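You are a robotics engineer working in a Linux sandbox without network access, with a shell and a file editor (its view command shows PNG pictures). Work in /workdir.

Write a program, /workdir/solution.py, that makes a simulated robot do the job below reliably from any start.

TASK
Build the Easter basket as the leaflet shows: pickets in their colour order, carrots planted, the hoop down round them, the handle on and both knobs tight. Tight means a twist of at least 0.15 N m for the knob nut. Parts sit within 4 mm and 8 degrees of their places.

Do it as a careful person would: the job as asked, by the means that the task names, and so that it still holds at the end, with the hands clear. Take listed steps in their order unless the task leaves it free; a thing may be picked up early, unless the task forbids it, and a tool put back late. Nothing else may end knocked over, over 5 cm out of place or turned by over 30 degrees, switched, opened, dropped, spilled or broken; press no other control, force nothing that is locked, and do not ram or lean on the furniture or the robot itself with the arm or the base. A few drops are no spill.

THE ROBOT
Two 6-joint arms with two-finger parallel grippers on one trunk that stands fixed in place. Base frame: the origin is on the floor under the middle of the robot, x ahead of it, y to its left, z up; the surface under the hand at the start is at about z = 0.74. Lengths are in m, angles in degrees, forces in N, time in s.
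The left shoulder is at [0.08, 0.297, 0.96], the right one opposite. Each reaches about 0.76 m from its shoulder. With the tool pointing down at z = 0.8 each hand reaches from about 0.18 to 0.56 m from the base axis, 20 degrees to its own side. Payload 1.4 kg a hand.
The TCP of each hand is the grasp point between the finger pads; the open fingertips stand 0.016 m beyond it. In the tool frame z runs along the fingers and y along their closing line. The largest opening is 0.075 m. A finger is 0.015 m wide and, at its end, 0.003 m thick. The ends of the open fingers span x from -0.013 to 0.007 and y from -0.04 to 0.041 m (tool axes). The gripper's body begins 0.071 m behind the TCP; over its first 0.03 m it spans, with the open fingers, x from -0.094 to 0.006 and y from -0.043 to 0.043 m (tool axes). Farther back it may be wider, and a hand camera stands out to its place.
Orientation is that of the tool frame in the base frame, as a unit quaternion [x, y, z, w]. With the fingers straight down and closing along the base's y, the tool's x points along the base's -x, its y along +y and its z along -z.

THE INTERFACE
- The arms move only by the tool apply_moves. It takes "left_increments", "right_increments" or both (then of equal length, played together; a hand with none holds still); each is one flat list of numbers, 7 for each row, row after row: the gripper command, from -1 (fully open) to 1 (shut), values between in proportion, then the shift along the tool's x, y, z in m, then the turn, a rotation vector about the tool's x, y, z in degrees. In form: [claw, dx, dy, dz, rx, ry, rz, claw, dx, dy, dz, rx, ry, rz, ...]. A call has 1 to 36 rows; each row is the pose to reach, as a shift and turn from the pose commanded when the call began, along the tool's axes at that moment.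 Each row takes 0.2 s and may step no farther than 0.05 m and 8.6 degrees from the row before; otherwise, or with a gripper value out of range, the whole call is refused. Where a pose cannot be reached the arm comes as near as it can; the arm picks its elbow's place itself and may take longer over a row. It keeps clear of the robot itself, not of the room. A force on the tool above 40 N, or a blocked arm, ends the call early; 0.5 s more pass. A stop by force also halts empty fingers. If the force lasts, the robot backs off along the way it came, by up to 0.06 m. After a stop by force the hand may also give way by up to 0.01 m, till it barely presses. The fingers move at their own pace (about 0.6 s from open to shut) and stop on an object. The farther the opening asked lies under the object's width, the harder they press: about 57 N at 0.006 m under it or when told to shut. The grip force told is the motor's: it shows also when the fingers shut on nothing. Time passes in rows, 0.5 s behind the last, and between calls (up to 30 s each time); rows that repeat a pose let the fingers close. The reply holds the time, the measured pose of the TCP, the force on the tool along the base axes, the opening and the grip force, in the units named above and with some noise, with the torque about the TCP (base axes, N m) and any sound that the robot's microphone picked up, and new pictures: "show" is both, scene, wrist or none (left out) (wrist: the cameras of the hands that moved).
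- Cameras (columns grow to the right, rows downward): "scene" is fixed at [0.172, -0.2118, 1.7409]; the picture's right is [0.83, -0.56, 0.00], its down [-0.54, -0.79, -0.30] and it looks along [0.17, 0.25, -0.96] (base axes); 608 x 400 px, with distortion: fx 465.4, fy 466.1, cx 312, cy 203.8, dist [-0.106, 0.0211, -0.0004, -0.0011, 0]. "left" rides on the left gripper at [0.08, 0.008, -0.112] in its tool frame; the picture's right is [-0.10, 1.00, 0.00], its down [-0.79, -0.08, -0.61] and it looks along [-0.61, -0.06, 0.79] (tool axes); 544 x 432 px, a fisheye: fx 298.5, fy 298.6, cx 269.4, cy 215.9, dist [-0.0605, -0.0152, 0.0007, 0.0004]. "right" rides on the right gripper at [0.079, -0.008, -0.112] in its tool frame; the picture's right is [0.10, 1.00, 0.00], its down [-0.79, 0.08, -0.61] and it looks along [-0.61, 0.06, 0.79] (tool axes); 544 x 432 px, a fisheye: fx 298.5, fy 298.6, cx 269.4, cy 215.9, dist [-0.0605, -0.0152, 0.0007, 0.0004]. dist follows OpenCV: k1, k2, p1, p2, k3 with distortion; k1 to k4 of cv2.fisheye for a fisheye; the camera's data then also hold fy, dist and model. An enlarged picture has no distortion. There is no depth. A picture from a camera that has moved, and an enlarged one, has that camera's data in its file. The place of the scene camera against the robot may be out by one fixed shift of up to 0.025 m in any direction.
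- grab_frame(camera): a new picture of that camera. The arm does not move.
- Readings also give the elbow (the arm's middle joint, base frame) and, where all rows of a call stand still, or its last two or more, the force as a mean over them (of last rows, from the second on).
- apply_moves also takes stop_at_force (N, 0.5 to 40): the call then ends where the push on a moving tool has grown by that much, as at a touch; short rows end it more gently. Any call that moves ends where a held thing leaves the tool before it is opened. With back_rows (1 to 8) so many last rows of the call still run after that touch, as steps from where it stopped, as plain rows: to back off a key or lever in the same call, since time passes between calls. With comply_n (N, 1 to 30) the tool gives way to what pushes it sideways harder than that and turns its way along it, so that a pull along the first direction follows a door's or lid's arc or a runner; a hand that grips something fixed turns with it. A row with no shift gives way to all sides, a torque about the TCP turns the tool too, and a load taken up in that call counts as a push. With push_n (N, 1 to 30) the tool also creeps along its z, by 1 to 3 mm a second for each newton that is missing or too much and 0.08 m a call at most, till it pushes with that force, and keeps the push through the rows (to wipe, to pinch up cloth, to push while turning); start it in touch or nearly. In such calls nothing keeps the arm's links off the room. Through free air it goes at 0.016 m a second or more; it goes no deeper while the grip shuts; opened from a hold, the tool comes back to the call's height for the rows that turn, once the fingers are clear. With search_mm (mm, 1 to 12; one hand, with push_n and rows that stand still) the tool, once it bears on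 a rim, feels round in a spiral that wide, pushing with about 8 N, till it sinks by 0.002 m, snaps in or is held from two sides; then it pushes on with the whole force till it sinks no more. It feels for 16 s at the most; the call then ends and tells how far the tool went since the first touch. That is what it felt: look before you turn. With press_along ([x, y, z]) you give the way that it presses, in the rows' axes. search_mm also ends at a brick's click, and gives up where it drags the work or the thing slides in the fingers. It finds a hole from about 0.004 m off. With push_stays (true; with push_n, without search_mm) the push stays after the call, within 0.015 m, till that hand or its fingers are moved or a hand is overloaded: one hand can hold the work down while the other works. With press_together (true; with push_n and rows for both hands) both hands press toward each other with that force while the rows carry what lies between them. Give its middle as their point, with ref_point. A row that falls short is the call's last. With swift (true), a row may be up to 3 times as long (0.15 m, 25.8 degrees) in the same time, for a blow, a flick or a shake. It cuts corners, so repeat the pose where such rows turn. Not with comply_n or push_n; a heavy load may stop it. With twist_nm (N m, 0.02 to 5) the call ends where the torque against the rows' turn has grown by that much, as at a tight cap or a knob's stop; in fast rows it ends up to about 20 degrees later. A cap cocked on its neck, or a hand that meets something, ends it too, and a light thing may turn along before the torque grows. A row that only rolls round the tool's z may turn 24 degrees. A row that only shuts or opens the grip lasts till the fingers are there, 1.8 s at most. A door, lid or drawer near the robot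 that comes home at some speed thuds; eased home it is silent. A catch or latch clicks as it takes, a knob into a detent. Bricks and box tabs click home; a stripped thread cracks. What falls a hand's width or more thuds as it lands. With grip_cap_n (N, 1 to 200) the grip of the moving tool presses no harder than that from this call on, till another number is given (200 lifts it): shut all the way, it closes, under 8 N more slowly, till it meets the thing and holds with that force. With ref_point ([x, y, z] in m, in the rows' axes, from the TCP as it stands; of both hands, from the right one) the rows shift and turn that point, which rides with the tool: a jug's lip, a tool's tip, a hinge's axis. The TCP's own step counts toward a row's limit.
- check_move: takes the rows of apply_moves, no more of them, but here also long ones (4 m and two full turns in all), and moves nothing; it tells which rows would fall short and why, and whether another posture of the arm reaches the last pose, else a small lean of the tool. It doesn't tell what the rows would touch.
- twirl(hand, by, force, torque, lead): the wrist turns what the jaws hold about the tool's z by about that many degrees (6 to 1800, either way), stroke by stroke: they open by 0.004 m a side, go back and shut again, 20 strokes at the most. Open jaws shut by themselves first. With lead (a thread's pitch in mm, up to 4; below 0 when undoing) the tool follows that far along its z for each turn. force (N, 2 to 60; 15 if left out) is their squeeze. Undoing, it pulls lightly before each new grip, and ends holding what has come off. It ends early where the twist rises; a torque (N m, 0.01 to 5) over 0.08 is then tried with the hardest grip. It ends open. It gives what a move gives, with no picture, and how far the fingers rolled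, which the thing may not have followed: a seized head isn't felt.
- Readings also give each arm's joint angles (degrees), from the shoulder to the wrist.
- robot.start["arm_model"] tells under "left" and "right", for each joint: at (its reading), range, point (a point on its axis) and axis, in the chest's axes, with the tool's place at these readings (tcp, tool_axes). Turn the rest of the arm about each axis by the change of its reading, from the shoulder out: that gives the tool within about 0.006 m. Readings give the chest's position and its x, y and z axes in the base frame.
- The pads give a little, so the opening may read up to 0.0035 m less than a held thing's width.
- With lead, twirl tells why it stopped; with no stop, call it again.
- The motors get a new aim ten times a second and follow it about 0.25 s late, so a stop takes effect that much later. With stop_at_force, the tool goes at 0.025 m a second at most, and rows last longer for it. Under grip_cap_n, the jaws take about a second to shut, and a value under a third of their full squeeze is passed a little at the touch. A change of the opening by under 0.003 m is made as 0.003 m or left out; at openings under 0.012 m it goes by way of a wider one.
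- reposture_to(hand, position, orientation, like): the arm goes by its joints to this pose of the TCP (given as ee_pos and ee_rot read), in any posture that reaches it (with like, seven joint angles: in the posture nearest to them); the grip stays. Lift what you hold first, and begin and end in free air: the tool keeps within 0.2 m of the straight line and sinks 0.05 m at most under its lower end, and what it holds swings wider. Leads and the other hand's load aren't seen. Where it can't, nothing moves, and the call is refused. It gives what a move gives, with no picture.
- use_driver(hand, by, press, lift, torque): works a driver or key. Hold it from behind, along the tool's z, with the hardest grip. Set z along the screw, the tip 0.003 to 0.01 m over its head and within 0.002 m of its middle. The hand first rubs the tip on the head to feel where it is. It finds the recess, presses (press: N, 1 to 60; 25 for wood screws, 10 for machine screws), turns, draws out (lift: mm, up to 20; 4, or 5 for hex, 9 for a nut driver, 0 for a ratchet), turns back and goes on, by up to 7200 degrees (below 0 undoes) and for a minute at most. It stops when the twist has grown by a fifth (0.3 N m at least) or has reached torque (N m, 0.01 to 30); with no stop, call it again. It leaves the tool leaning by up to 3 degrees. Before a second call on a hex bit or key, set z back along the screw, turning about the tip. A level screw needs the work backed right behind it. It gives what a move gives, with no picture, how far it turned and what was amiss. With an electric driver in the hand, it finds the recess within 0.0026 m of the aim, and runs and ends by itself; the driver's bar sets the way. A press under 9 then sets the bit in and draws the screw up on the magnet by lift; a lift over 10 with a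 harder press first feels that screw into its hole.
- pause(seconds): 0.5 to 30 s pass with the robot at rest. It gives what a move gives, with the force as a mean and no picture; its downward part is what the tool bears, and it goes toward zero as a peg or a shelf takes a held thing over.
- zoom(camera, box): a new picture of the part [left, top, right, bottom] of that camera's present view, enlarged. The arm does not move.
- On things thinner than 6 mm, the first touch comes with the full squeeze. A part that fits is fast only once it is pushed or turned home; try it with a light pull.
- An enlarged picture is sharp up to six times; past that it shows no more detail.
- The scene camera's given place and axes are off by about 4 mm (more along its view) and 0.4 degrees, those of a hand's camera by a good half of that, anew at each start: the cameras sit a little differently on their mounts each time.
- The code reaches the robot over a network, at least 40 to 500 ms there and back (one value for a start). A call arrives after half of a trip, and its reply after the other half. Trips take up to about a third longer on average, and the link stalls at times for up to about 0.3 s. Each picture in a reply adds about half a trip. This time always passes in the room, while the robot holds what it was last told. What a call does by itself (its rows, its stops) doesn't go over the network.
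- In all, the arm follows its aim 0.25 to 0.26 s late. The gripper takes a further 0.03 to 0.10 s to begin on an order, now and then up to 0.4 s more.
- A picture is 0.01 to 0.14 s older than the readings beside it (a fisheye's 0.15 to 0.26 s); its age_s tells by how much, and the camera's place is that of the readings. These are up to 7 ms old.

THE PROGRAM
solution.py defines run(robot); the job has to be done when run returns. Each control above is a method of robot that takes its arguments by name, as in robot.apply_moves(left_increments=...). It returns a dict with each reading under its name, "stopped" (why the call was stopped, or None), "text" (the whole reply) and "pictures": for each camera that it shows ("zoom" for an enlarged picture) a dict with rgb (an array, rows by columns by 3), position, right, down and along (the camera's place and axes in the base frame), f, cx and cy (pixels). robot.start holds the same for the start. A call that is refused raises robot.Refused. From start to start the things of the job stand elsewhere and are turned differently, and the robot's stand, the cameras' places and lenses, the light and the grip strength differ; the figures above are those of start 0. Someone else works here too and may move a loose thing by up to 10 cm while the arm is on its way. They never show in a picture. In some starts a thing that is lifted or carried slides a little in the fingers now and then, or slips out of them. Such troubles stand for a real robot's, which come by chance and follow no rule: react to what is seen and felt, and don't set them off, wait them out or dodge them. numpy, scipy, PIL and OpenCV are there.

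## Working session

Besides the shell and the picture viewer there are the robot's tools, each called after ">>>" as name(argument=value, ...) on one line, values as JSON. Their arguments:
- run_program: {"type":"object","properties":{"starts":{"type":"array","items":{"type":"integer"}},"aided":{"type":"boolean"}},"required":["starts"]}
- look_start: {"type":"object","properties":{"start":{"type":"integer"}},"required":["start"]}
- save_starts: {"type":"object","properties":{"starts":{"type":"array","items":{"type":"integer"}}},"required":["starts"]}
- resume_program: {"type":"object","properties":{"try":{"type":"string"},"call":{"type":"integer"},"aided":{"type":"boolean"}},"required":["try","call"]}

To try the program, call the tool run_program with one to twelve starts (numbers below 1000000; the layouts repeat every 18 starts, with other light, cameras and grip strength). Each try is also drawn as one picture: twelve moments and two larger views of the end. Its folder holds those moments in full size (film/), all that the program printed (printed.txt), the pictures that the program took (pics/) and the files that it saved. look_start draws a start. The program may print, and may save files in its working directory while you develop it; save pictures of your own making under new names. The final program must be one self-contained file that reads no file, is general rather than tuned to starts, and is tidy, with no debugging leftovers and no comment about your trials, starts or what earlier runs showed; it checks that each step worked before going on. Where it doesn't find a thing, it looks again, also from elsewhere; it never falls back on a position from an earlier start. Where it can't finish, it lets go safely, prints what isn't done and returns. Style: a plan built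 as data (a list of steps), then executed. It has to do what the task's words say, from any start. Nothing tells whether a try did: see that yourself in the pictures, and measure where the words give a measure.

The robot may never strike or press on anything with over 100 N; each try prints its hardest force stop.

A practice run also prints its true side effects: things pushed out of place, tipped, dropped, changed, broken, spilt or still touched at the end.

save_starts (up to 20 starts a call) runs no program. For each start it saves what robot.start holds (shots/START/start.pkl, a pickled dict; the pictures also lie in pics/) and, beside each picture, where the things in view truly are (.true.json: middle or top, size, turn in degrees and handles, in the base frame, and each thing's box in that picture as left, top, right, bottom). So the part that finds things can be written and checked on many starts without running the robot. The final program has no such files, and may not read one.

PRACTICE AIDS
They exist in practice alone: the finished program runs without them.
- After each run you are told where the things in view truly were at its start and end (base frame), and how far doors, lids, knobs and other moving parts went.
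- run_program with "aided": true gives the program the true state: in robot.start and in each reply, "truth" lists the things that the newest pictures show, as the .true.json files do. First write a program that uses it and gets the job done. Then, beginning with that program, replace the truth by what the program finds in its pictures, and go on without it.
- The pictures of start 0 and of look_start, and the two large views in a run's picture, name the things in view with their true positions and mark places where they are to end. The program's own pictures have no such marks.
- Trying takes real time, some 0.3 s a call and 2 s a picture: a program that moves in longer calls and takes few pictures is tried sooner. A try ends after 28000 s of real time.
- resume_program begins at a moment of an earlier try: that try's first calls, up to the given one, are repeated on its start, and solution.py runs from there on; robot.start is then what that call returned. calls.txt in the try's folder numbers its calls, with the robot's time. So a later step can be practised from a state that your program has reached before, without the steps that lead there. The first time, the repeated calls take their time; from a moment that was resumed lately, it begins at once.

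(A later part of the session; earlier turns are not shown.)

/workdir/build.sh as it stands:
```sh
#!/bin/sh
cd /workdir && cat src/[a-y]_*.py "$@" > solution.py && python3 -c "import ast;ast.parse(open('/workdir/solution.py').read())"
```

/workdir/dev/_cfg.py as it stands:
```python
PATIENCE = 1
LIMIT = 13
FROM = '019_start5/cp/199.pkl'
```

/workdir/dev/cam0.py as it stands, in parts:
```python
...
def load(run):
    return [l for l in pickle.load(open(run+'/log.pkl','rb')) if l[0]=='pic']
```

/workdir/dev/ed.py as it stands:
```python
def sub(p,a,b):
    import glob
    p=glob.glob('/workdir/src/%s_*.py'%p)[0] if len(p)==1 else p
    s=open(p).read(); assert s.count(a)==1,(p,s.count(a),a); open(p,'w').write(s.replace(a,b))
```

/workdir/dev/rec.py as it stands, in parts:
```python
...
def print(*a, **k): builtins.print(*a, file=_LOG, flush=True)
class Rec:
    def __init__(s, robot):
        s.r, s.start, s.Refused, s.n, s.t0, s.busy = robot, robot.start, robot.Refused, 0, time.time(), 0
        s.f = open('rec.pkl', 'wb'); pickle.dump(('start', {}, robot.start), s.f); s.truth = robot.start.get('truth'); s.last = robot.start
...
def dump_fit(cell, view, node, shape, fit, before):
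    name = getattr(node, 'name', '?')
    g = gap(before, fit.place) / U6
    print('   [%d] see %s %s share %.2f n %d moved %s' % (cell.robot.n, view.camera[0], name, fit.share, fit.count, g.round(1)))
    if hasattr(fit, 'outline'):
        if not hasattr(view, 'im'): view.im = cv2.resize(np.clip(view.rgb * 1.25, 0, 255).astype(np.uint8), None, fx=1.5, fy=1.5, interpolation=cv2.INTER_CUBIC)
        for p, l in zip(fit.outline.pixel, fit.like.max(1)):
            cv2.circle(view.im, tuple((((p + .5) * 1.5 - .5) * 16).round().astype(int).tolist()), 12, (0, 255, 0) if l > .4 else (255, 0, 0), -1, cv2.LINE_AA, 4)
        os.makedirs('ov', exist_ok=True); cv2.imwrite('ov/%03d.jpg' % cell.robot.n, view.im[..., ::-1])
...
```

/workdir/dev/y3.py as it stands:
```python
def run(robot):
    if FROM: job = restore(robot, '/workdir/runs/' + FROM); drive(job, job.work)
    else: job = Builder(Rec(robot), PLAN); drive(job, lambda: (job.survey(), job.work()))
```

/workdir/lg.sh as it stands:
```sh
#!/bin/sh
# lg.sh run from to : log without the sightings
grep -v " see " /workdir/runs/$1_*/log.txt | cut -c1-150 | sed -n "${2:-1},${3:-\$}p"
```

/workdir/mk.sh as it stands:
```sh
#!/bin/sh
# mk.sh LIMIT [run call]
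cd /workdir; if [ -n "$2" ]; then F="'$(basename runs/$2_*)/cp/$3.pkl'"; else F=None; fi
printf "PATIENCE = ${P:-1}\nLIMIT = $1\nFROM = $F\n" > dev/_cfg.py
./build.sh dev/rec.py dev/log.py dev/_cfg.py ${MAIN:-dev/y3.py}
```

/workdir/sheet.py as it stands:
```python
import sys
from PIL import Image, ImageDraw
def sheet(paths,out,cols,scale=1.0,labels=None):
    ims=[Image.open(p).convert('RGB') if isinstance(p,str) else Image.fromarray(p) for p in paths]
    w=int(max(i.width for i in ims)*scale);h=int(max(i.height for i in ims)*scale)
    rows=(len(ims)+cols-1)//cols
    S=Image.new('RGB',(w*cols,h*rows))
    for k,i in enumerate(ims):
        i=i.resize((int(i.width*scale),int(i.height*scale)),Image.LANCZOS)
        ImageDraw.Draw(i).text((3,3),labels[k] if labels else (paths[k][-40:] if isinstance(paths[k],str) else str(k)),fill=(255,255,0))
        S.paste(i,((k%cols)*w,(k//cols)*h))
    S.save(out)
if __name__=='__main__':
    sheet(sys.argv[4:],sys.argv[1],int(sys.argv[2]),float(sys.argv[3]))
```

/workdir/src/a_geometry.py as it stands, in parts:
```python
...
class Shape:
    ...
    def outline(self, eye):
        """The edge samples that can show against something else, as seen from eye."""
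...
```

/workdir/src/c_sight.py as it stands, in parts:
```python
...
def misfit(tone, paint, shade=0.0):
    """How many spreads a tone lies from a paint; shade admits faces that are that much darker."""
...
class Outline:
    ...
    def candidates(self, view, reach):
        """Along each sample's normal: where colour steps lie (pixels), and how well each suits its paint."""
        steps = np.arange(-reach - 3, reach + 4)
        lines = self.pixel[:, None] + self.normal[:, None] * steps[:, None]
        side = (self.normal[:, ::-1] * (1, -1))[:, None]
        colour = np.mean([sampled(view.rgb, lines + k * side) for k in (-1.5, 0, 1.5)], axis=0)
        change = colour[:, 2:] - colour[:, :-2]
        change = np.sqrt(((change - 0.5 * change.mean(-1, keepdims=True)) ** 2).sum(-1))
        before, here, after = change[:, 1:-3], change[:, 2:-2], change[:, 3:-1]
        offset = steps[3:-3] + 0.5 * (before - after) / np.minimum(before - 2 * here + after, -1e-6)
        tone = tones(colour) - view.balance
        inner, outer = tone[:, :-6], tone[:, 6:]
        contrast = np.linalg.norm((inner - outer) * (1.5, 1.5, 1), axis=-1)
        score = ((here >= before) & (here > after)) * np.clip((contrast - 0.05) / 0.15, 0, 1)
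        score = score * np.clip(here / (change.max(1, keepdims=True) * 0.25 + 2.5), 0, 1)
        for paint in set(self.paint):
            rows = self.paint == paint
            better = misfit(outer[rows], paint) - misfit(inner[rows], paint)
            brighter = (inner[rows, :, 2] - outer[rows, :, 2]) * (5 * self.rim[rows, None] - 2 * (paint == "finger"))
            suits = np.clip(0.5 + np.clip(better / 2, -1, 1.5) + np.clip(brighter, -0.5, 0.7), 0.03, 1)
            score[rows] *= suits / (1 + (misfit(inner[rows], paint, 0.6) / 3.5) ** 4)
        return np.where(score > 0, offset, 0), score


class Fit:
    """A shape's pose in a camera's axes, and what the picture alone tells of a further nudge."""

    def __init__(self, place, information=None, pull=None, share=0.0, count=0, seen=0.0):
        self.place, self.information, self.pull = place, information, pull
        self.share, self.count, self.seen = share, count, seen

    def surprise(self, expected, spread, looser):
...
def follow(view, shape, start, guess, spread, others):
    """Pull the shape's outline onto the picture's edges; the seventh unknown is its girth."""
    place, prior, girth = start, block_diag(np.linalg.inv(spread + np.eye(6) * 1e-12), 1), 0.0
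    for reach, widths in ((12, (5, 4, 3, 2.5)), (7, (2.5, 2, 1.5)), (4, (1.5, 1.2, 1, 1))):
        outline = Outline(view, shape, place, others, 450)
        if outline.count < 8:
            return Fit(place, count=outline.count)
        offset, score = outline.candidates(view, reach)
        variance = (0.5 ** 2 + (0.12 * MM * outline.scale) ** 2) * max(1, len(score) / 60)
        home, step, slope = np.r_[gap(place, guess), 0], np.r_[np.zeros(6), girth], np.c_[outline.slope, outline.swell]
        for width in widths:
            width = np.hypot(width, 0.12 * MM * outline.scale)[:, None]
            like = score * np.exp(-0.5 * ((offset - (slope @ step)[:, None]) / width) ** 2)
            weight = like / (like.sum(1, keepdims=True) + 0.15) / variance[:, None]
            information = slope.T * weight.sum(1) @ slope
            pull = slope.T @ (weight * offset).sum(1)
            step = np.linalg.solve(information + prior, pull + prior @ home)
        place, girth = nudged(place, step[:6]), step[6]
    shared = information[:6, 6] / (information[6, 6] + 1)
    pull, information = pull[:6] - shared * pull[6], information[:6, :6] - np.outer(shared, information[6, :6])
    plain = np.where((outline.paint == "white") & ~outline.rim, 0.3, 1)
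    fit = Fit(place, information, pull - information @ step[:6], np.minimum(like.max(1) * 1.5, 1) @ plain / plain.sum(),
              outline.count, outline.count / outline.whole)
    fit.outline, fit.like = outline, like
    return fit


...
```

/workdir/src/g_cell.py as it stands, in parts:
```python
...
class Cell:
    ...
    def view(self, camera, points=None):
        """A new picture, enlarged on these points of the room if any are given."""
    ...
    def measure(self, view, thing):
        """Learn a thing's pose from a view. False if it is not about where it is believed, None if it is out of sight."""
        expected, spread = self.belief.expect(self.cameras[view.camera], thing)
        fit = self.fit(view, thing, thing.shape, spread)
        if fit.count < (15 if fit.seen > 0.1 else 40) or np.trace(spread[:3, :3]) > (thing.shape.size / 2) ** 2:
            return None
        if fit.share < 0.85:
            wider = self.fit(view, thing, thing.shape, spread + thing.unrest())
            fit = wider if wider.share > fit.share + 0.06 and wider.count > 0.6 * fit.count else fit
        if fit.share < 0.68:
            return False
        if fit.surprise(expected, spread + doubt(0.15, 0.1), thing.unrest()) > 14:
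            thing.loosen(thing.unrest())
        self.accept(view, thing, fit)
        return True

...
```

```bash
cd /workdir && ./lg.sh 023 | grep -v " grip "
```

```text
CHECKPOINT 199 fitted 8 real 0
== TAKE left yellow picket tilt 5 [0.378 0.175 0.746]
[200] t334 l travel [0.378 0.178 0.867] err [-0.5 -2.4 -0.1  0.1  0.3 -0.2] F [ 0.6 -0.1  1.1] M [ 0.02  0.01 -0.02] w 19.1 0.0
[202] t337 l glide z107.2 err [-0.4  1.4 -1.1  0.4  0.2  0. ] F [-0.8 -0.6  0.5] M [ 0.02  0.07 -0.03] w 19.1 0.1
[204] t339 l glide z89.3 err [ 0.6  1.3 -0.3  0.1 -0.  -0.1] F [0.2 0.1 1.3] M [0.03 0.01 0.01] w 19.1 0.1
[206] t340 l glide z89.3 err [-0.3  1.4 -2.1  0.1 -0.  -0.1] F [-0.7  1.2 -0.5] M [-0.01 -0.04 -0.03] w 19.1 0.1
[208] t344 l glide z113.9 err [ 0.   0.2 -2.3  0.2  0.2  0.1] F [-0.3 -0.2 -2.3] M [ 0.   -0.07  0.  ] w 4.1 56.9
== LOWER left yellow picket base [0.439 0.081 0.747]
[210] t350 l travel [0.437 0.081 0.856] err [2.2 3.3 1.1 0.  0.  0.1] F [-2.7  3.1 -0.5] M [-0.04 -0.01 -0.06] w 4.1 56.5
[212] t351 l glide z112.9 err [ 0.6  1.2  0.7  0.1 -0.2  0. ] F [ 0.2 -0.8  0.8] M [-0.05  0.03 -0.06] w 4.1 56.6
[214] t353 l glide z91.9 err [ 0.5  0.2  0.1  0.  -0.1  0.1] F [0.8 0.9 1.3] M [-0.01  0.06  0.  ] w 4.1 57.4
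[215] t355 l glide z84.9 err [ 0.3 -0.4  1.7  0.1 -0.3  0. ] F [-2.8  1.8  4.3] M [ 0.    0.03 -0.01] w 4.1 56.4
   miss [ 0.9 -1.3  0.3 -0. ]
[218] t359 l glide z124.8 err [-0.6  1.1 -3.9 -0.1  0.5  0.1] F [ 0.6  0.2 -2.6] M [-0.02 -0.04  0.  ] w 19.1 0.1
fitted yellow picket [0.351 0.009 0.361 0.199]
CHECKPOINT 219 fitted 9 real 39
== TAKE left blue picket tilt 10 [0.379 0.227 0.746]
[220] t366 l travel [0.379 0.235 0.866] err [-0.4  0.4 -2.   0.3  0.1  0.2] F [ 0.9 -0.4  0.1] M [0.01 0.03 0.03] w 19.1 0.1
[222] t368 l glide z106.9 err [-0.5  0.7  0.6  0.1 -0.1 -0.1] F [0.2 0.  0.1] M [ 0.05  0.01 -0.02] w 19.1 0.0
[224] t370 l glide z89.2 err [ 0.4  0.9 -0.7  0.2 -0.  -0. ] F [-0.1  1.4  1.2] M [ 0.    0.07 -0.02] w 19.1 0.0
[227] t373 l glide z114.6 err [ 1.1 -0.1 -1.  -0.2 -0.1  0.3] F [-1.1 -0.3 -1.3] M [ 0.02 -0.01  0.01] w 4.1 56.9
== LOWER left blue picket base [0.408 0.087 0.747]
[229] t382 l travel [0.406 0.088 0.857] err [0.3 1.3 0.9 0.4 0.2 0.1] F [ 0.2 -0.3  1.4] M [ 0.01  0.06 -0.01] w 4.1 57.3
[231] t384 l glide z113.5 err [-0.6  0.  -0.3  0.4  0.4  0. ] F [ 0.9 -0.1  2.5] M [-0.01  0.13  0.  ] w 4.1 57.3
[233] t386 l glide z92.6 err [ 0.2  0.2  0.4 -0.2 -0.  -0.1] F [1.3 0.1 0. ] M [ 0.01  0.04 -0.03] w 4.1 57.3
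[234] t388 l glide z85.6 err [ 0.  -0.1  2.5  0.   0.   0.2] F [-0.2  0.5  4.7] M [ 0.06 -0.01  0.06] w 4.1 56.5
   miss [ 0.1 -0.5  0.  -0.2]
[237] t392 l glide z125.8 err [-1.1  1.5 -2.9 -0.1  0.2 -0.1] F [ 0.5  0.5 -1. ] M [-0.05  0.01 -0.03] w 19.1 0.1
fitted blue picket [ 0.366 -0.012  0.381  0.389]
CHECKPOINT 238 fitted 10 real 76
== TAKE left lilac picket tilt 10 [0.422 0.173 0.746]
[239] t397 l travel [0.422 0.181 0.866] err [-1.3 -2.5  1.9 -0.3 -0.3 -0.1] F [-0.7  0.1  1.7] M [0.04 0.01 0.02] w 19.1 0.0
[241] t399 l glide z106.9 err [-0.1  0.5 -1.6  0.1 -0.  -0.1] F [-1.6  0.7  0.8] M [-0.04  0.03 -0.04] w 19.1 0.0
[243] t401 l glide z89.2 err [-0.6  0.8 -0.9  0.1 -0.  -0.2] F [-1.4  0.7  0.2] M [ 0.05  0.05 -0.02] w 19.1 0.0
[246] t405 l glide z114.6 err [-0.3  0.2 -3.1  0.   0.   0.2] F [ 0.1 -0.6 -2.3] M [ 0.01 -0.04 -0.01] w 4.1 57.0
== LOWER left lilac picket base [0.379 0.091 0.747]
[248] t412 l travel [0.378 0.092 0.857] err [ 1.2  1.7 -2.9 -0.1 -0.   0. ] F [ 1.4 -0.1 -1. ] M [-0.02  0.01 -0.03] w 4.1 57.2
[250] t414 l glide z112.0 err [ 1.  -0.7  0.9 -0.1 -0.2  0.1] F [-1.4  1.1  1.4] M [-0.03  0.    0.  ] w 4.1 56.9
[252] t416 l glide z91.5 err [ 0.6 -0.7 -1.6  0.2 -0.1  0.3] F [ 0.7 -0.5  0.7] M [0.06 0.04 0.06] w 4.1 56.9
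[253] t417 l glide z84.5 err [ 0.6 -0.5  3.5  0.1 -0.   0.1] F [ 0.6 -0.7  4.3] M [0.04 0.04 0.  ] w 4.1 57.0
   miss [ 0.8  0.5  0.1 -0.1]
[256] t421 l glide z125.6 err [-0.9  0.2 -1.8 -0.2  0.2  0.1] F [-1.   1.1 -1.6] M [-0.05 -0.01 -0.01] w 19.1 0.0
fitted lilac picket [ 0.033 -0.018  0.571 -0.197]
CHECKPOINT 257 fitted 11 real 105
[258] t426 l travel [0.25 0.45 1.  ] err [ 0.6 -0.9 -1.1  0.2  0.   0.3] F [-0.4 -0.8 -2.4] M [0.07 0.   0.04] w 19.1 0.1
== TAKE right hoop tilt 10 [ 0.465 -0.196  0.739]
[259] t431 r travel [ 0.514 -0.196  0.793] err [ 0.4 -1.   2.   0.2 -0.   0.2] F [-3.2 -2.4 -0.1] M [-0.04  0.05 -0.05] w 18.3 0.0
[261] t433 r glide z36.6 err [ 0.5  0.8  1.3 -0.  -0.2  0.3] F [-3.5 -1.2  0.6] M [ 0.04  0.1  -0.01] w 18.3 0.1
[263] t435 r glide z18.8 err [ 0.3  0.6  0.5  0.1  0.2 -0. ] F [-0.5 -0.1  2.1] M [0.03 0.02 0.03] w 18.3 0.1
[265] t436 r glide z18.8 err [-1.4  0.8  0.1 -0.4 -0.1 -0.3] F [0.8 1.3 0. ] M [-0.03 -0.02 -0.02] w 18.3 0.1
[267] t439 r glide z32.6 err [-1.3 -0.5 -3.9 -0.4  0.   0.2] F [-3.4 -0.7 -1. ] M [ 0.03 -0.08  0.05] w 3.8 56.9
== LOWER right hoop base [0.416 0.041 0.804]
[269] t447 r travel [ 0.404 -0.006  0.928] err [ 1.2 -1.2 -8.7  0.8  0.6  0.2] F [ 3.   1.3 -0.7] M [0.01 0.08 0.07] w 3.8 57.3
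[271] t448 r glide z185.1 err [-0.4  0.7 -2.9  0.2  0.3 -0.1] F [4.8 3.2 1.1] M [-0.08  0.02  0.  ] w 3.8 56.8
[274] t451 r glide z164.0 err [-0.6  0.3 -1.7  0.2  0.1 -0.1] F [ 3.8  2.7 -0.1] M [ 0.    0.08 -0.02] w 3.8 56.9
[275] t452 r glide z166.5 err [-1.   0.3 -0.1  0.3  0.2 -0.1] F [-0.8 -1.  -1.4] M [ 0.   -0.02  0.  ] w 3.8 57.2
[278] t454 r glide z145.5 err [-0.1 -0.1  8.8  0.1  0.1  0. ] F [1.9 0.4 6.6] M [ 0.08 -0.14 -0.03] w 3.8 56.7
[279] t456 r glide z166.5 err [-0.2 -0.6  0.7  0.2  0.1 -0.1] F [-1.3 -0.9 -3. ] M [ 0.09 -0.01 -0.03] w 3.8 57.2
[282] t459 r glide z144.7 err [-0.  -0.1  8.5 -0.2 -0.2  0.3] F [4.  2.6 7.9] M [ 0.19 -0.11 -0.01] w 4.1 57.0
[283] t460 r glide z165.7 err [-0.9  0.2 -3.   0.1  0.3 -0.1] F [-5.3 -3.1 -1.3] M [-0.03 -0.04  0.  ] w 3.8 56.6
[286] t463 r glide z144.6 err [ 1.1  1.1  9.2 -0.7 -0.5  0.2] F [4.6 4.1 4.1] M [ 0.07  0.23 -0.01] w 3.8 56.9
[287] t465 r glide z165.6 err [-0.8 -2.  -2.8  0.2  0.3  0. ] F [-6.2 -5.5 -1.7] M [ 0.08 -0.04  0.04] w 3.8 56.7
[290] t467 r glide z144.5 err [-0.4  1.   9.2 -0.5 -0.2  0. ] F [6.7 2.3 7.8] M [0.26 0.32 0.  ] w 4.1 56.8
[291] t469 r glide z165.5 err [-1.7 -0.5 -1.9  0.2  0.1 -0.1] F [-1.7 -2.7 -2.3] M [ 0.05 -0.06 -0.03] w 3.8 57.1
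[294] t471 r glide z144.5 err [ 0.1  0.   9.3 -0.6 -0.3  0.2] F [3.3 3.4 3.9] M [ 0.08  0.02 -0.01] w 3.8 57.2
[295] t473 r glide z165.5 err [-0.2  0.3 -1.5  0.3  0.3 -0.1] F [2.5 1.9 0. ] M [-0.03  0.04 -0.01] w 3.8 56.7
[298] t475 r glide z144.5 err [ 0.6  0.9  9.4 -0.5 -0.3  0.3] F [1.4 1.8 2.9] M [ 0.02 -0.21 -0.02] w 3.8 57.3
[299] t477 r glide z165.5 err [ 0.1 -1.3 -1.   0.3  0.1  0.2] F [ 1.   0.5 -0.3] M [ 0.03  0.05 -0.02] w 3.8 56.6
[302] t479 r glide z144.4 err [ 0.1  0.3  9.6 -0.3 -0.3 -0.1] F [3.2 1.9 3.5] M [ 0.06 -0.07 -0.08] w 3.8 57.7
[303] t481 r glide z165.4 err [-1.7 -0.2 -3.6  0.3  0.2 -0. ] F [ 0.7  0.8 -2.4] M [ 0.   -0.04  0.02] w 3.8 57.0
[306] t483 r glide z144.5 err [ 0.  -0.1  3.   0.1 -0.1  0.1] F [2.3 2.6 0.2] M [-0.08 -0.03 -0.03] w 3.8 56.8
[307] t488 r glide z109.0 err [-1.4 -0.6 -0.4  0.3  0.1 -0.1] F [0.9 0.  1.6] M [-0.09  0.05  0.02] w 3.8 56.3
   miss [ 1.7 26.3  0.3  0.1]
[310] t492 r glide z142.6 err [-0.2  0.7 -1.2  0.1  0.   0.1] F [ 3.9  3.  -0.7] M [ 0.01 -0.01  0.05] w 18.8 0.1
fitted hoop [ 0.231  0.55   0.205 -0.071]
CHECKPOINT 311 fitted 12 real 195
== TAKE right handle tilt 20 rough [ 0.219 -0.12   0.741]
[312] t500 r travel [ 0.233 -0.117  0.812] err [ 0.1 -0.9  0.5  0.1  0.1  0.3] F [-0.4 -0.3  2.1] M [-0.07  0.01  0.02] w 31.9 0.1
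[314] t502 r glide z56.2 err [ 0.7  0.2 -0.2  0.2  0.  -0. ] F [-0.1 -0.6  0.9] M [-0.04  0.01 -0.02] w 31.9 0.1
[316] t504 r glide z39.3 err [-0.4  0.1 -0.5  0.2 -0.1 -0.3] F [ 0.7 -0.8  1.4] M [-0.06 -0.02  0.02] w 31.9 0.0
[319] t507 r glide z51.3 err [ 0.8  1.2 -0.5  0.2 -0.2 -0.3] F [-0.3 -0.1 -1.5] M [-0.02 -0.04  0.  ] w 18.8 57.6
== LOWER right handle base [0.414 0.042 0.874]
[321] t515 r travel [0.412 0.04  0.944] err [-0.4 -0.3  1.  -0.1 -0.1 -0.3] F [-4.1 -3.  -2.1] M [ 0.05 -0.01  0.05] w 18.8 56.9
[323] t517 r glide z201.0 err [ 0.5  0.1 -1.3  0.1 -0.  -0.1] F [0.8 0.5 0.8] M [ 0.01  0.   -0.03] w 18.8 57.4
the handle is not where it was
```

View /workdir/runs/023_start5/film.png

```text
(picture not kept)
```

```bash
cd /workdir && grep " see " runs/023_start5/log.txt | awk -F'[][]' '$2>=260' | cut -c1-120 | grep -v "nut\|rack" ; ls runs/023_start5/ov | tail -30 | tr '\n' ' '; cd runs/023_start5/ov; python3 ../../../sheet.py ../../../v/a.png 3 0.6 270.jpg 276.jpg 277.jpg 322.jpg 324.jpg 325.jpg
```

```text
   [260] see r hoop share 0.98 n 496 moved [-0.9 -0.4  0.3 -0.3 -0.   0.5]
   [260] see r base share 1.00 n 23 moved [ 0.1 -0.4 -2.  -0.4  0.2 -0.1]
   [260] see r handle share 0.69 n 235 moved [-1.4  0.7  0.9 -0.3 -0.1 -0.3]
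   [260] see r handle share 0.70 n 235 moved [-4.  -1.5 -0.4  0.  -0.1 -1. ]
   [262] see r hoop share 0.97 n 490 moved [-0.5  0.1 -0.   0.1  0.2  0. ]
   [262] see r base share 1.00 n 16 moved [ 0.  -0.3 -1.  -0.1  0.2 -0.2]
   [262] see r handle share 0.66 n 232 moved [-0.6  0.3  0.2 -0.1  0.  -0.1]
   [262] see r handle share 0.67 n 231 moved [-2.2 -1.4 -0.4  0.  -0.1 -0. ]
   [264] see r hoop share 0.93 n 482 moved [ 0.1 -0.2  0.2 -0.   0.1  0.1]
   [264] see r handle share 0.64 n 230 moved [-0.6  0.3  0.3 -0.1  0.1 -0. ]
   [264] see r handle share 0.61 n 232 moved [-3.2 -2.7 -0.3  0.  -0.   1.1]
   [268] see r hoop share 0.91 n 397 moved [-0.2 -0.1 -0.3  0.3  0.2 -0.2]
   [268] see r handle share 0.64 n 232 moved [-0.7 -0.1  0.7 -0.2  0.1 -0. ]
   [268] see r handle share 0.60 n 233 moved [-4.4 -3.9 -0.5 -0.   0.   0.4]
   [270] see r base share 0.98 n 173 moved [ 1.3 -0.2  0.7  0.1 -0.  -0.3]
   [270] see r hoop share 0.75 n 399 moved [ 0.   0.2  0.1 -0.  -0.   0.1]
   [270] see r hoop share 0.75 n 399 moved [ 0.1  0.3  0.2 -0.1 -0.   0.1]
   [272] see r base share 0.91 n 40 moved [ 0.5  0.7  0.4  0.1  0.1 -0. ]
   [272] see r hoop share 0.77 n 150 moved [-0.1 -0.   0.2 -0.   0.   0. ]
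   [272] see r hoop share 0.77 n 150 moved [-0.1  0.2  1.   0.1  0.5 -0. ]
   [273] see r base share 0.97 n 27 moved [ 0.  -0.1  0.2  0.  -0.  -0. ]
   [273] see r hoop share 0.29 n 31 moved [-0.2  0.   0.2 -0.   0.2 -0.1]
   [276] see r base share 0.90 n 43 moved [0.8 2.3 0.2 0.2 0.1 0.1]
   [276] see r hoop share 0.76 n 148 moved [-0.1 -0.   0.2 -0.1  0.  -0. ]
   [276] see r hoop share 0.76 n 148 moved [-0.1  0.2  1.   0.1  0.5 -0. ]
   [277] see r base share 0.99 n 26 moved [-0.  -0.2  0.2  0.  -0.  -0.1]
   [277] see r hoop share 0.40 n 32 moved [-0.1  0.   0.2 -0.   0.2 -0.1]
   [280] see r base share 0.91 n 41 moved [-0.1  0.2 -0.   0.   0.   0. ]
   [280] see r hoop share 0.78 n 147 moved [-0.1  0.   1.  -0.3  0.4  0. ]
   [280] see r hoop share 0.78 n 147 moved [-0.   0.1  1.3 -0.2  0.5 -0. ]
   [281] see r base share 0.99 n 31 moved [-0.  -0.3  0.6 -0.  -0.1 -0. ]
   [281] see r hoop share 0.36 n 30 moved [ 0.  -0.1 -0.5 -0.1 -0.2 -0. ]
   [284] see r base share 0.93 n 40 moved [-0.5 -0.1  0.1  0.1  0.1 -0. ]
   [284] see r hoop share 0.77 n 148 moved [ 0.   0.1  0.2 -0.   0.  -0. ]
   [284] see r hoop share 0.77 n 148 moved [ 0.1  0.2  0.3  0.   0.1 -0. ]
   [285] see r base share 1.00 n 23 moved [-0. -0.  0. -0. -0. -0.]
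   [285] see r hoop share 0.42 n 31 moved [ 0.  -0.1 -0.6 -0.1 -0.3  0. ]
   [288] see r base share 0.89 n 41 moved [ 1.6  1.3  0.1  0.1  0.  -0. ]
   [288] see r hoop share 0.77 n 146 moved [ 0.   0.1  0.1 -0.   0.  -0. ]
   [288] see r hoop share 0.58 n 138 moved [-0.1  0.5  1.4  0.3  0.7 -0.1]
   [289] see r base share 0.99 n 24 moved [-0.  -0.7  0.9  0.  -0.1 -0.2]
   [289] see r hoop share 0.40 n 33 moved [-0.  -0.1 -0.7 -0.1 -0.3  0. ]
   [292] see r base share 0.92 n 40 moved [-1.3 -1.  -0.   0.   0.1  0.1]
   [292] see r hoop share 0.77 n 147 moved [-0.   0.1  0.1 -0.   0.1 -0. ]
   [292] see r hoop share 0.77 n 147 moved [-0.   0.1  0.1  0.   0.2 -0. ]
   [293] see r base share 1.00 n 24 moved [-0.  -0.  -0.  -0.1 -0.1 -0. ]
   [293] see r hoop share 0.38 n 30 moved [ 0.  -0.1 -0.7 -0.1 -0.3  0. ]
   [296] see r base share 0.95 n 40 moved [ 0.   0.5  0.2  0.1  0.  -0. ]
   [296] see r hoop share 0.77 n 146 moved [-0.   0.  -0.   0.   0.1  0. ]
   [296] see r hoop share 0.77 n 146 moved [0.  0.1 0.  0.1 0.1 0. ]
   [297] see r base share 0.99 n 26 moved [-0.  -0.1  0.2 -0.1 -0.1 -0. ]
   [297] see r hoop share 0.43 n 33 moved [-0.  -0.1 -0.7 -0.1 -0.3  0. ]
   [300] see r base share 0.96 n 41 moved [ 0.1  0.1  0.1  0.  -0.   0.1]
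   [300] see r hoop share 0.77 n 150 moved [ 0. -0.  0.  0.  0.  0.]
   [300] see r hoop share 0.58 n 140 moved [ 0.   0.6  2.2  0.5  1.2 -0.1]
   [301] see r base share 0.98 n 26 moved [-0.  -0.3  0.3 -0.  -0.1 -0.1]
   [301] see r hoop share 0.46 n 32 moved [ 0.  -0.1 -0.7 -0.1 -0.3  0. ]
   [304] see r base share 0.93 n 40 moved [-0.2  0.8 -0.1  0.1  0.  -0. ]
   [304] see r hoop share 0.77 n 147 moved [-0.   0.  -0.1  0.1 -0.  -0. ]
   [304] see r hoop share 0.76 n 143 moved [-0.1  0.1 -0.   0.1  0.  -0.1]
   [305] see r base share 1.00 n 23 moved [-0.  -0.2  0.3 -0.  -0.1 -0.1]
   [305] see r hoop share 0.27 n 33 moved [ 0.  -0.1 -0.6 -0.1 -0.3  0. ]
   [311] see r base share 0.92 n 166 moved [-0.2 -1.2  0.7 -0.3 -0.3 -0.2]
   [311] see r hoop share 0.81 n 323 moved [ 0.4  0.1  1.   0.1 -0.1 -0.1]
   [311] see r hoop share 0.82 n 324 moved [ 0.5  0.2  1.5  0.4 -0.1 -0.1]
   [313] see r handle share 0.86 n 268 moved [ 0.2 -1.3  1.4 -1.3 -0.1 -0.3]
   [313] see r base share 1.00 n 108 moved [-2.3  0.8  1.5  0.  -0.6  0.6]
   [315] see r handle share 0.86 n 256 moved [ 0.1 -0.1  0.5 -0.5 -0.  -0.2]
   [315] see r base share 0.99 n 105 moved [ 0.5 -1.   1.6  0.1 -0.4 -0.4]
   [317] see r handle share 0.89 n 242 moved [-0.3 -0.7  0.4 -0.4  0.  -0. ]
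   [317] see r base share 0.98 n 107 moved [ 0.1 -0.6  1.2  0.1 -0.3 -0.1]
   [320] see r handle share 0.81 n 182 moved [-0.7 -0.5  2.7 -1.5 -0.5  0.2]
   [320] see r handle share 0.79 n 180 moved [-0.6 -0.2  3.4 -1.2 -1.   0.4]
   [320] see r base share 0.98 n 108 moved [ 1.5 -0.7  0.8  0.  -0.2 -0.2]
   [322] see r base share 1.00 n 15 moved [-0.8  0.2 -0.  -0.   0.1  0.1]
   [322] see r handle share 0.69 n 170 moved [ 0.1  0.1  0.3  0.2 -0.1  0. ]
   [322] see r handle share 0.68 n 170 moved [ 0.3  0.5  1.5  0.4 -0.9  0.3]
   [324] see r handle share 0.61 n 94 moved [-0.1 -0.2  0.3  0.3 -0.1 -0.1]
   [324] see r handle share 0.54 n 92 moved [-0.3  0.7  3.3  0.8  1.9 -0.5]
   [325] see r handle share 0.68 n 171 moved [ 0.   0.   0.2  0.1 -0.1  0. ]
   [325] see r handle share 0.68 n 169 moved [ 0.2  0.3  1.1  0.2 -0.7  0.1]
262.jpg 264.jpg 268.jpg 270.jpg 272.jpg 273.jpg 276.jpg 277.jpg 280.jpg 281.jpg 284.jpg 285.jpg 288.jpg 289.jpg 292.jpg 293.jpg 296.jpg 297.jpg 300.jpg 301.jpg 304.jpg 305.jpg 311.jpg 313.jpg 315.jpg 317.jpg 320.jpg 322.jpg 324.jpg 325.jpg 
```

View /workdir/v/a.png

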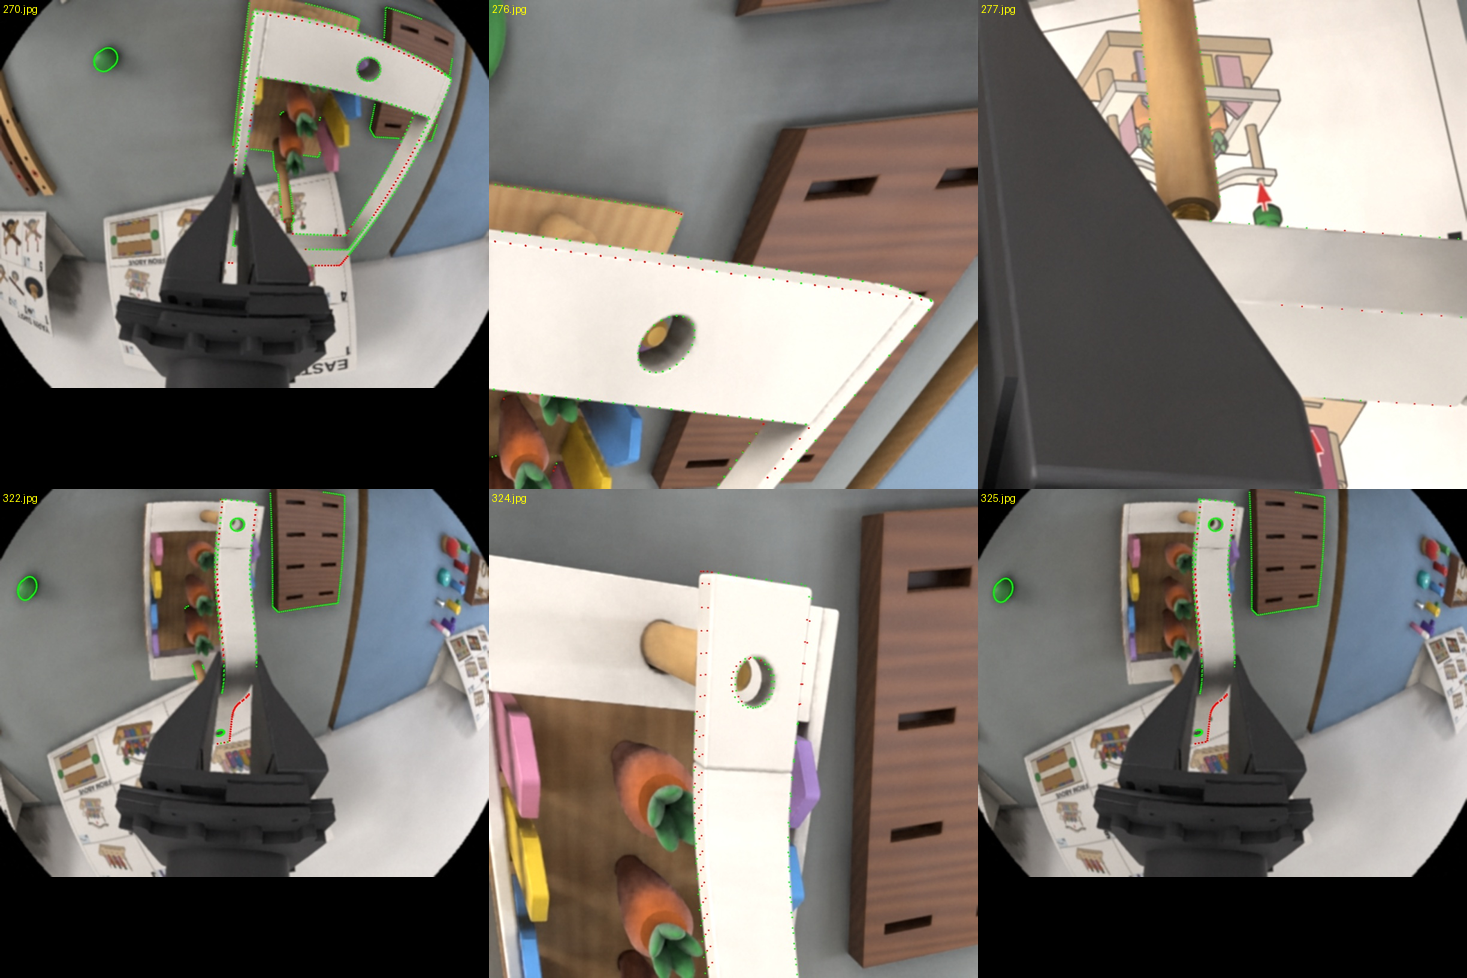

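```bash
cd /workdir && python3 - <<'E'
import sys; sys.path.insert(0,'dev')
from ed import sub
sub('c','''        for paint in set(self.paint):
            rows = self.paint == paint
            better =''','''        self.blind = np.zeros(len(score), bool)
        for paint in set(self.paint):
            rows = self.paint == paint
            sides = np.array([inner[rows, reach], outer[rows, reach]])
            self.blind[rows] = ((misfit(sides, paint) < 2.5) & ((sides[..., 2] > 0.1) | (paint != "white"))).all(0)
            better =''')
sub('c','''    def __init__(self, place, information=None, pull=None, share=0.0, count=0, seen=0.0):
        self.place, self.information, self.pull = place, information, pull
        self.share, self.count, self.seen = share, count, seen
''','''    def __init__(self, place, information=None, pull=None, share=0.0, fair=0.0, count=0, seen=0.0):
        self.place, self.information, self.pull = place, information, pull
        self.share, self.fair, self.count, self.seen = share, fair, count, seen
''')
sub('c','''    plain = np.where((outline.paint == "white") & ~outline.rim, 0.3, 1)
    fit = Fit(place, information, pull - information @ step[:6], np.minimum(like.max(1) * 1.5, 1) @ plain / plain.sum(),
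              outline.count, outline.count / outline.whole)
''','''    found, worth = np.minimum(like.max(1) * 1.5, 1), np.where((outline.paint == "white") & ~outline.rim, 0.3, 1)
    fit = Fit(place, information, pull - information @ step[:6], found @ worth / worth.sum(),
              found @ worth / (np.maximum(found, ~outline.blind) @ worth + 1e-6), outline.count, outline.count / outline.whole)
''')
sub('g','''        if fit.share < 0.68:
            return False
''','''        if fit.fair < 0.7:
            return False
        if fit.share < 0.45:
            return None
''')
sub('dev/rec.py','''share %.2f n %d moved %s' % (cell.robot.n, view.camera[0], name, fit.share,''','''share %.2f/%.2f n %d moved %s' % (cell.robot.n, view.camera[0], name, fit.share, fit.fair,''')
E
./mk.sh 13 023 311
```

```text
(no output)
```

>>> resume_program(try="023_start5", call=311)

```text
start 5: the program ran to its end; ended at 523 s after 17 calls; force stops 0; side effects: basket handle is still touched; picture: runs/024_start5/film.png
truly, at the start (base frame, m): basket base middle [0.408, 0.045, 0.816], turned 169.0 degrees; pink picket middle [0.416, 0.228, 0.791], turned -91.0 degrees; yellow picket middle [0.371, 0.177, 0.791], turned -91.0 degrees; blue picket middle [0.328, 0.23, 0.791], turned -91.0 degrees; lilac picket middle [0.46, 0.228, 0.791], turned -91.0 degrees; lilac picket middle [0.415, 0.176, 0.791], turned -91.0 degrees; blue picket middle [0.372, 0.229, 0.791], turned -91.0 degrees; yellow picket middle [0.327, 0.178, 0.791], turned -91.0 degrees; pink picket middle [0.459, 0.176, 0.791], turned -91.0 degrees; felt carrot middle [0.256, 0.259, 0.798], turned -92.0 degrees; felt carrot middle [0.254, 0.203, 0.798], turned -92.0 degrees;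 felt carrot middle [0.253, 0.147, 0.798], turned -92.0 degrees; basket hoop middle [0.458, -0.19, 0.747], turned 99.0 degrees; basket handle middle [0.216, -0.117, 0.757], turned 104.0 degrees; knob nut middle [0.272, 0.023, 0.752], turned -2.0 degrees; knob nut middle [0.349, -0.157, 0.752], turned -155.0 degrees
truly, at the end (base frame, m): basket base middle [0.408, 0.045, 0.816], turned 169.0 degrees; pink picket middle [0.355, 0.014, 0.791], turned -11.0 degrees; yellow picket middle [0.431, 0.084, 0.791], turned -11.0 degrees; blue picket middle [0.415, -0.001, 0.791], turned -11.0 degrees; lilac picket middle [0.445, -0.007, 0.791], turned -11.0 degrees; lilac picket middle [0.371, 0.096, 0.791], turned -12.0 degrees; blue picket middle [0.401, 0.09, 0.791], turned -11.0 degrees; yellow picket middle [0.385, 0.008, 0.791], turned -11.0 degrees; pink picket middle [0.462, 0.078, 0.791], turned -11.0 degrees; felt carrot middle [0.369, 0.052, 0.798], turned -176.0 degrees; felt carrot middle [0.408, 0.045, 0.798], turned 169.0 degrees; felt carrot middle [0.448, 0.038, 0.798], turned 4.0 degrees; basket hoop middle [0.409, 0.045, 0.811], turned -11.0 degrees; basket handle middle [0.408, 0.045, 0.919], turned -11.0 degrees; knob nut middle [0.272, 0.023, 0.752], turned -2.0 degrees; knob nut middle [0.349, -0.157, 0.752], turned -155.0 degrees
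fitted 12 calls 328 real 41 busy 38
```

```bash
cd /workdir && cut -c1-150 runs/024_start5/log.txt | tail -22; tail -5 runs/024_start5/calls.txt | cut -c1-200
```

```text
[319] t507 r glide z52.2 err [ 0.9  1.1 -0.8  0.2 -0.1 -0.1] F [-0.9  0.3 -3. ] M [ 0.   -0.04 -0.04] w 18.8 57.1
   [320] see r handle share 0.79/0.79 n 182 moved [ 0.5 -0.3  2.8 -1.1 -0.9  0.4]
   [320] see r handle share 0.78/0.78 n 181 moved [ 0.6  0.2  3.9 -0.8 -1.6  0.7]
   [320] see r base share 0.97/0.97 n 109 moved [ 1.  -0.5  1.   0.  -0.2 -0.2]
   [320] see r knob nut share 1.00/1.00 n 44 moved [ 0.1  0.2 -0.2  0.   0.   0. ]
   [320] see r knob nut share 1.00/1.00 n 27 moved [-0.   0.   0.2  0.   0.  -0. ]
== LOWER right handle base [0.416 0.043 0.874]
[321] t514 r travel [0.416 0.041 0.944] err [-1.8  0.1 -0.1  0.1  0.3 -0.2] F [-4.9 -4.5 -2.2] M [ 0.04 -0.04  0.03] w 18.8 57.4
   [322] see r base share 0.99/0.99 n 15 moved [-3.1  0.8 -0.1  0.1  0.4  0.1]
   [322] see r handle share 0.68/0.88 n 171 moved [ 0.1  0.1  0.2  0.2 -0.   0.1]
   [322] see r handle share 0.68/0.88 n 171 moved [ 0.1  0.3  0.6  0.5 -0.2  0.2]
   [322] see r picket rack share 1.00/1.00 n 154 moved [-3.8  0.  -0.3 -0.1  0.4  0.4]
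   [322] see r knob nut share 1.00/1.00 n 78 moved [-0.   0.2 -0.5  0.  -0.  -0. ]
[323] t516 r glide z200.9 err [ 0.  -0.9 -2.6  0.1  0.2  0.2] F [3.1 2.  0.4] M [-0.06  0.02  0.  ] w 18.8 57.0
   [324] see r handle share 0.60/0.93 n 95 moved [-0.2 -0.2  0.1  0.2  0.   0. ]
   [324] see r handle share 0.59/0.86 n 94 moved [-0.4  0.9  3.9  0.6  2.7 -0.7]
   [325] see r handle share 0.55/0.94 n 58 moved [ 0.5 -1.5 -3.4 -0.6 -2.6  1.2]
   [325] see r handle share 0.58/0.96 n 57 moved [ 1.7 -1.3 -2.6 -0.6 -2.4  1. ]
[326] t518 r glide z179.7 err [-0.4 -0.1 -0.   0.1  0.1 -0.1] F [5.  3.4 1.3] M [-0.04  0.06  0.02] w 18.8 57.2
[327] t520 r glide z166.2 err [-1.2 -0.4  9.3 -0.7 -0.3  0. ] F [7.3 3.  4.4] M [-0.11  0.26  0.04] w 18.8 56.8
[328] t523 r glide z203.7 err [-0.4 -0.6 -1.8 -0.1 -0.  -0.3] F [-4.2 -2.2 -1.1] M [ 0.05 -0.01 -0.02] w 18.8 57.1
the handle stops short of its seat
324 516.1 s zoom
325 516.5 s zoom
326 518.5 s apply_moves
327 520.5 s apply_moves
328 523.2 s apply_moves
```

```bash
cd /workdir && python3 -c "
import json,glob
for s in (5,0,1):
  for t in json.load(open(f'shots/{s}/pics/000_scene.true.json'))['things']:
    if any(k in t['name'] for k in ('handle','hoop','nut','base')): print({k:v for k,v in t.items() if k!='box'})
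"; cd runs/024_start5/ov; python3 ../../../sheet.py ../../../v/a.png 2 0.95 313.jpg 317.jpg 320.jpg 325.jpg
```

```text
{'name': 'basket base', 'centre': [0.408, 0.045, 0.816], 'size': [0.184, 0.108, 0.152], 'yaw': 169.0, 'tilt': 0, 'foot_top_z': [0.74, 0.892]}
{'name': 'basket hoop', 'centre': [0.458, -0.19, 0.747], 'size': [0.184, 0.103, 0.014], 'yaw': 99.0, 'tilt': 0, 'foot_top_z': [0.74, 0.754]}
{'name': 'basket handle', 'centre': [0.216, -0.117, 0.757], 'size': [0.184, 0.018, 0.034], 'yaw': 104.0, 'tilt': 0, 'foot_top_z': [0.74, 0.774]}
{'name': 'knob nut', 'centre': [0.272, 0.023, 0.752], 'size': [0.027, 0.027, 0.023], 'yaw': -2.0, 'tilt': 0, 'foot_top_z': [0.74, 0.763]}
{'name': 'knob nut', 'centre': [0.349, -0.157, 0.752], 'size': [0.027, 0.027, 0.023], 'yaw': -155.0, 'tilt': 0, 'foot_top_z': [0.74, 0.763]}
{'name': 'basket base', 'centre': [0.502, -0.021, 0.816], 'size': [0.184, 0.108, 0.152], 'yaw': 167.0, 'tilt': 0, 'foot_top_z': [0.74, 0.892]}
{'name': 'basket hoop', 'centre': [0.487, -0.214, 0.747], 'size': [0.184, 0.103, 0.014], 'yaw': -142.0, 'tilt': 0, 'foot_top_z': [0.74, 0.754]}
{'name': 'basket handle', 'centre': [0.332, -0.064, 0.757], 'size': [0.184, 0.018, 0.034], 'yaw': 73.0, 'tilt': 0, 'foot_top_z': [0.74, 0.774]}
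{'name': 'knob nut', 'centre': [0.299, -0.285, 0.752], 'size': [0.027, 0.027, 0.023], 'yaw': -61.0, 'tilt': 0, 'foot_top_z': [0.74, 0.763]}
{'name': 'knob nut', 'centre': [0.382, 0.107, 0.752], 'size': [0.027, 0.027, 0.023], 'yaw': 103.0, 'tilt': 0, 'foot_top_z': [0.74, 0.763]}
{'name': 'basket base', 'centre': [0.449, -0.079, 0.816], 'size': [0.184, 0.108, 0.152], 'yaw': -141.0, 'tilt': 0, 'foot_top_z': [0.74, 0.892]}
{'name': 'basket hoop', 'centre': [0.456, -0.267, 0.747], 'size': [0.184, 0.103, 0.014], 'yaw': -11.0, 'tilt': 0, 'foot_top_z': [0.74, 0.754]}
{'name': 'basket handle', 'centre': [0.295, -0.088, 0.757], 'size': [0.184, 0.018, 0.034], 'yaw': -88.0, 'tilt': 0, 'foot_top_z': [0.74, 0.774]}
{'name': 'knob nut', 'centre': [0.236, -0.224, 0.752], 'size': [0.027, 0.027, 0.023], 'yaw': -138.0, 'tilt': 0, 'foot_top_z': [0.74, 0.763]}
{'name': 'knob nut', 'centre': [0.351, -0.377, 0.752], 'size': [0.027, 0.027, 0.023], 'yaw': -172.0, 'tilt': 0, 'foot_top_z': [0.74, 0.763]}
```

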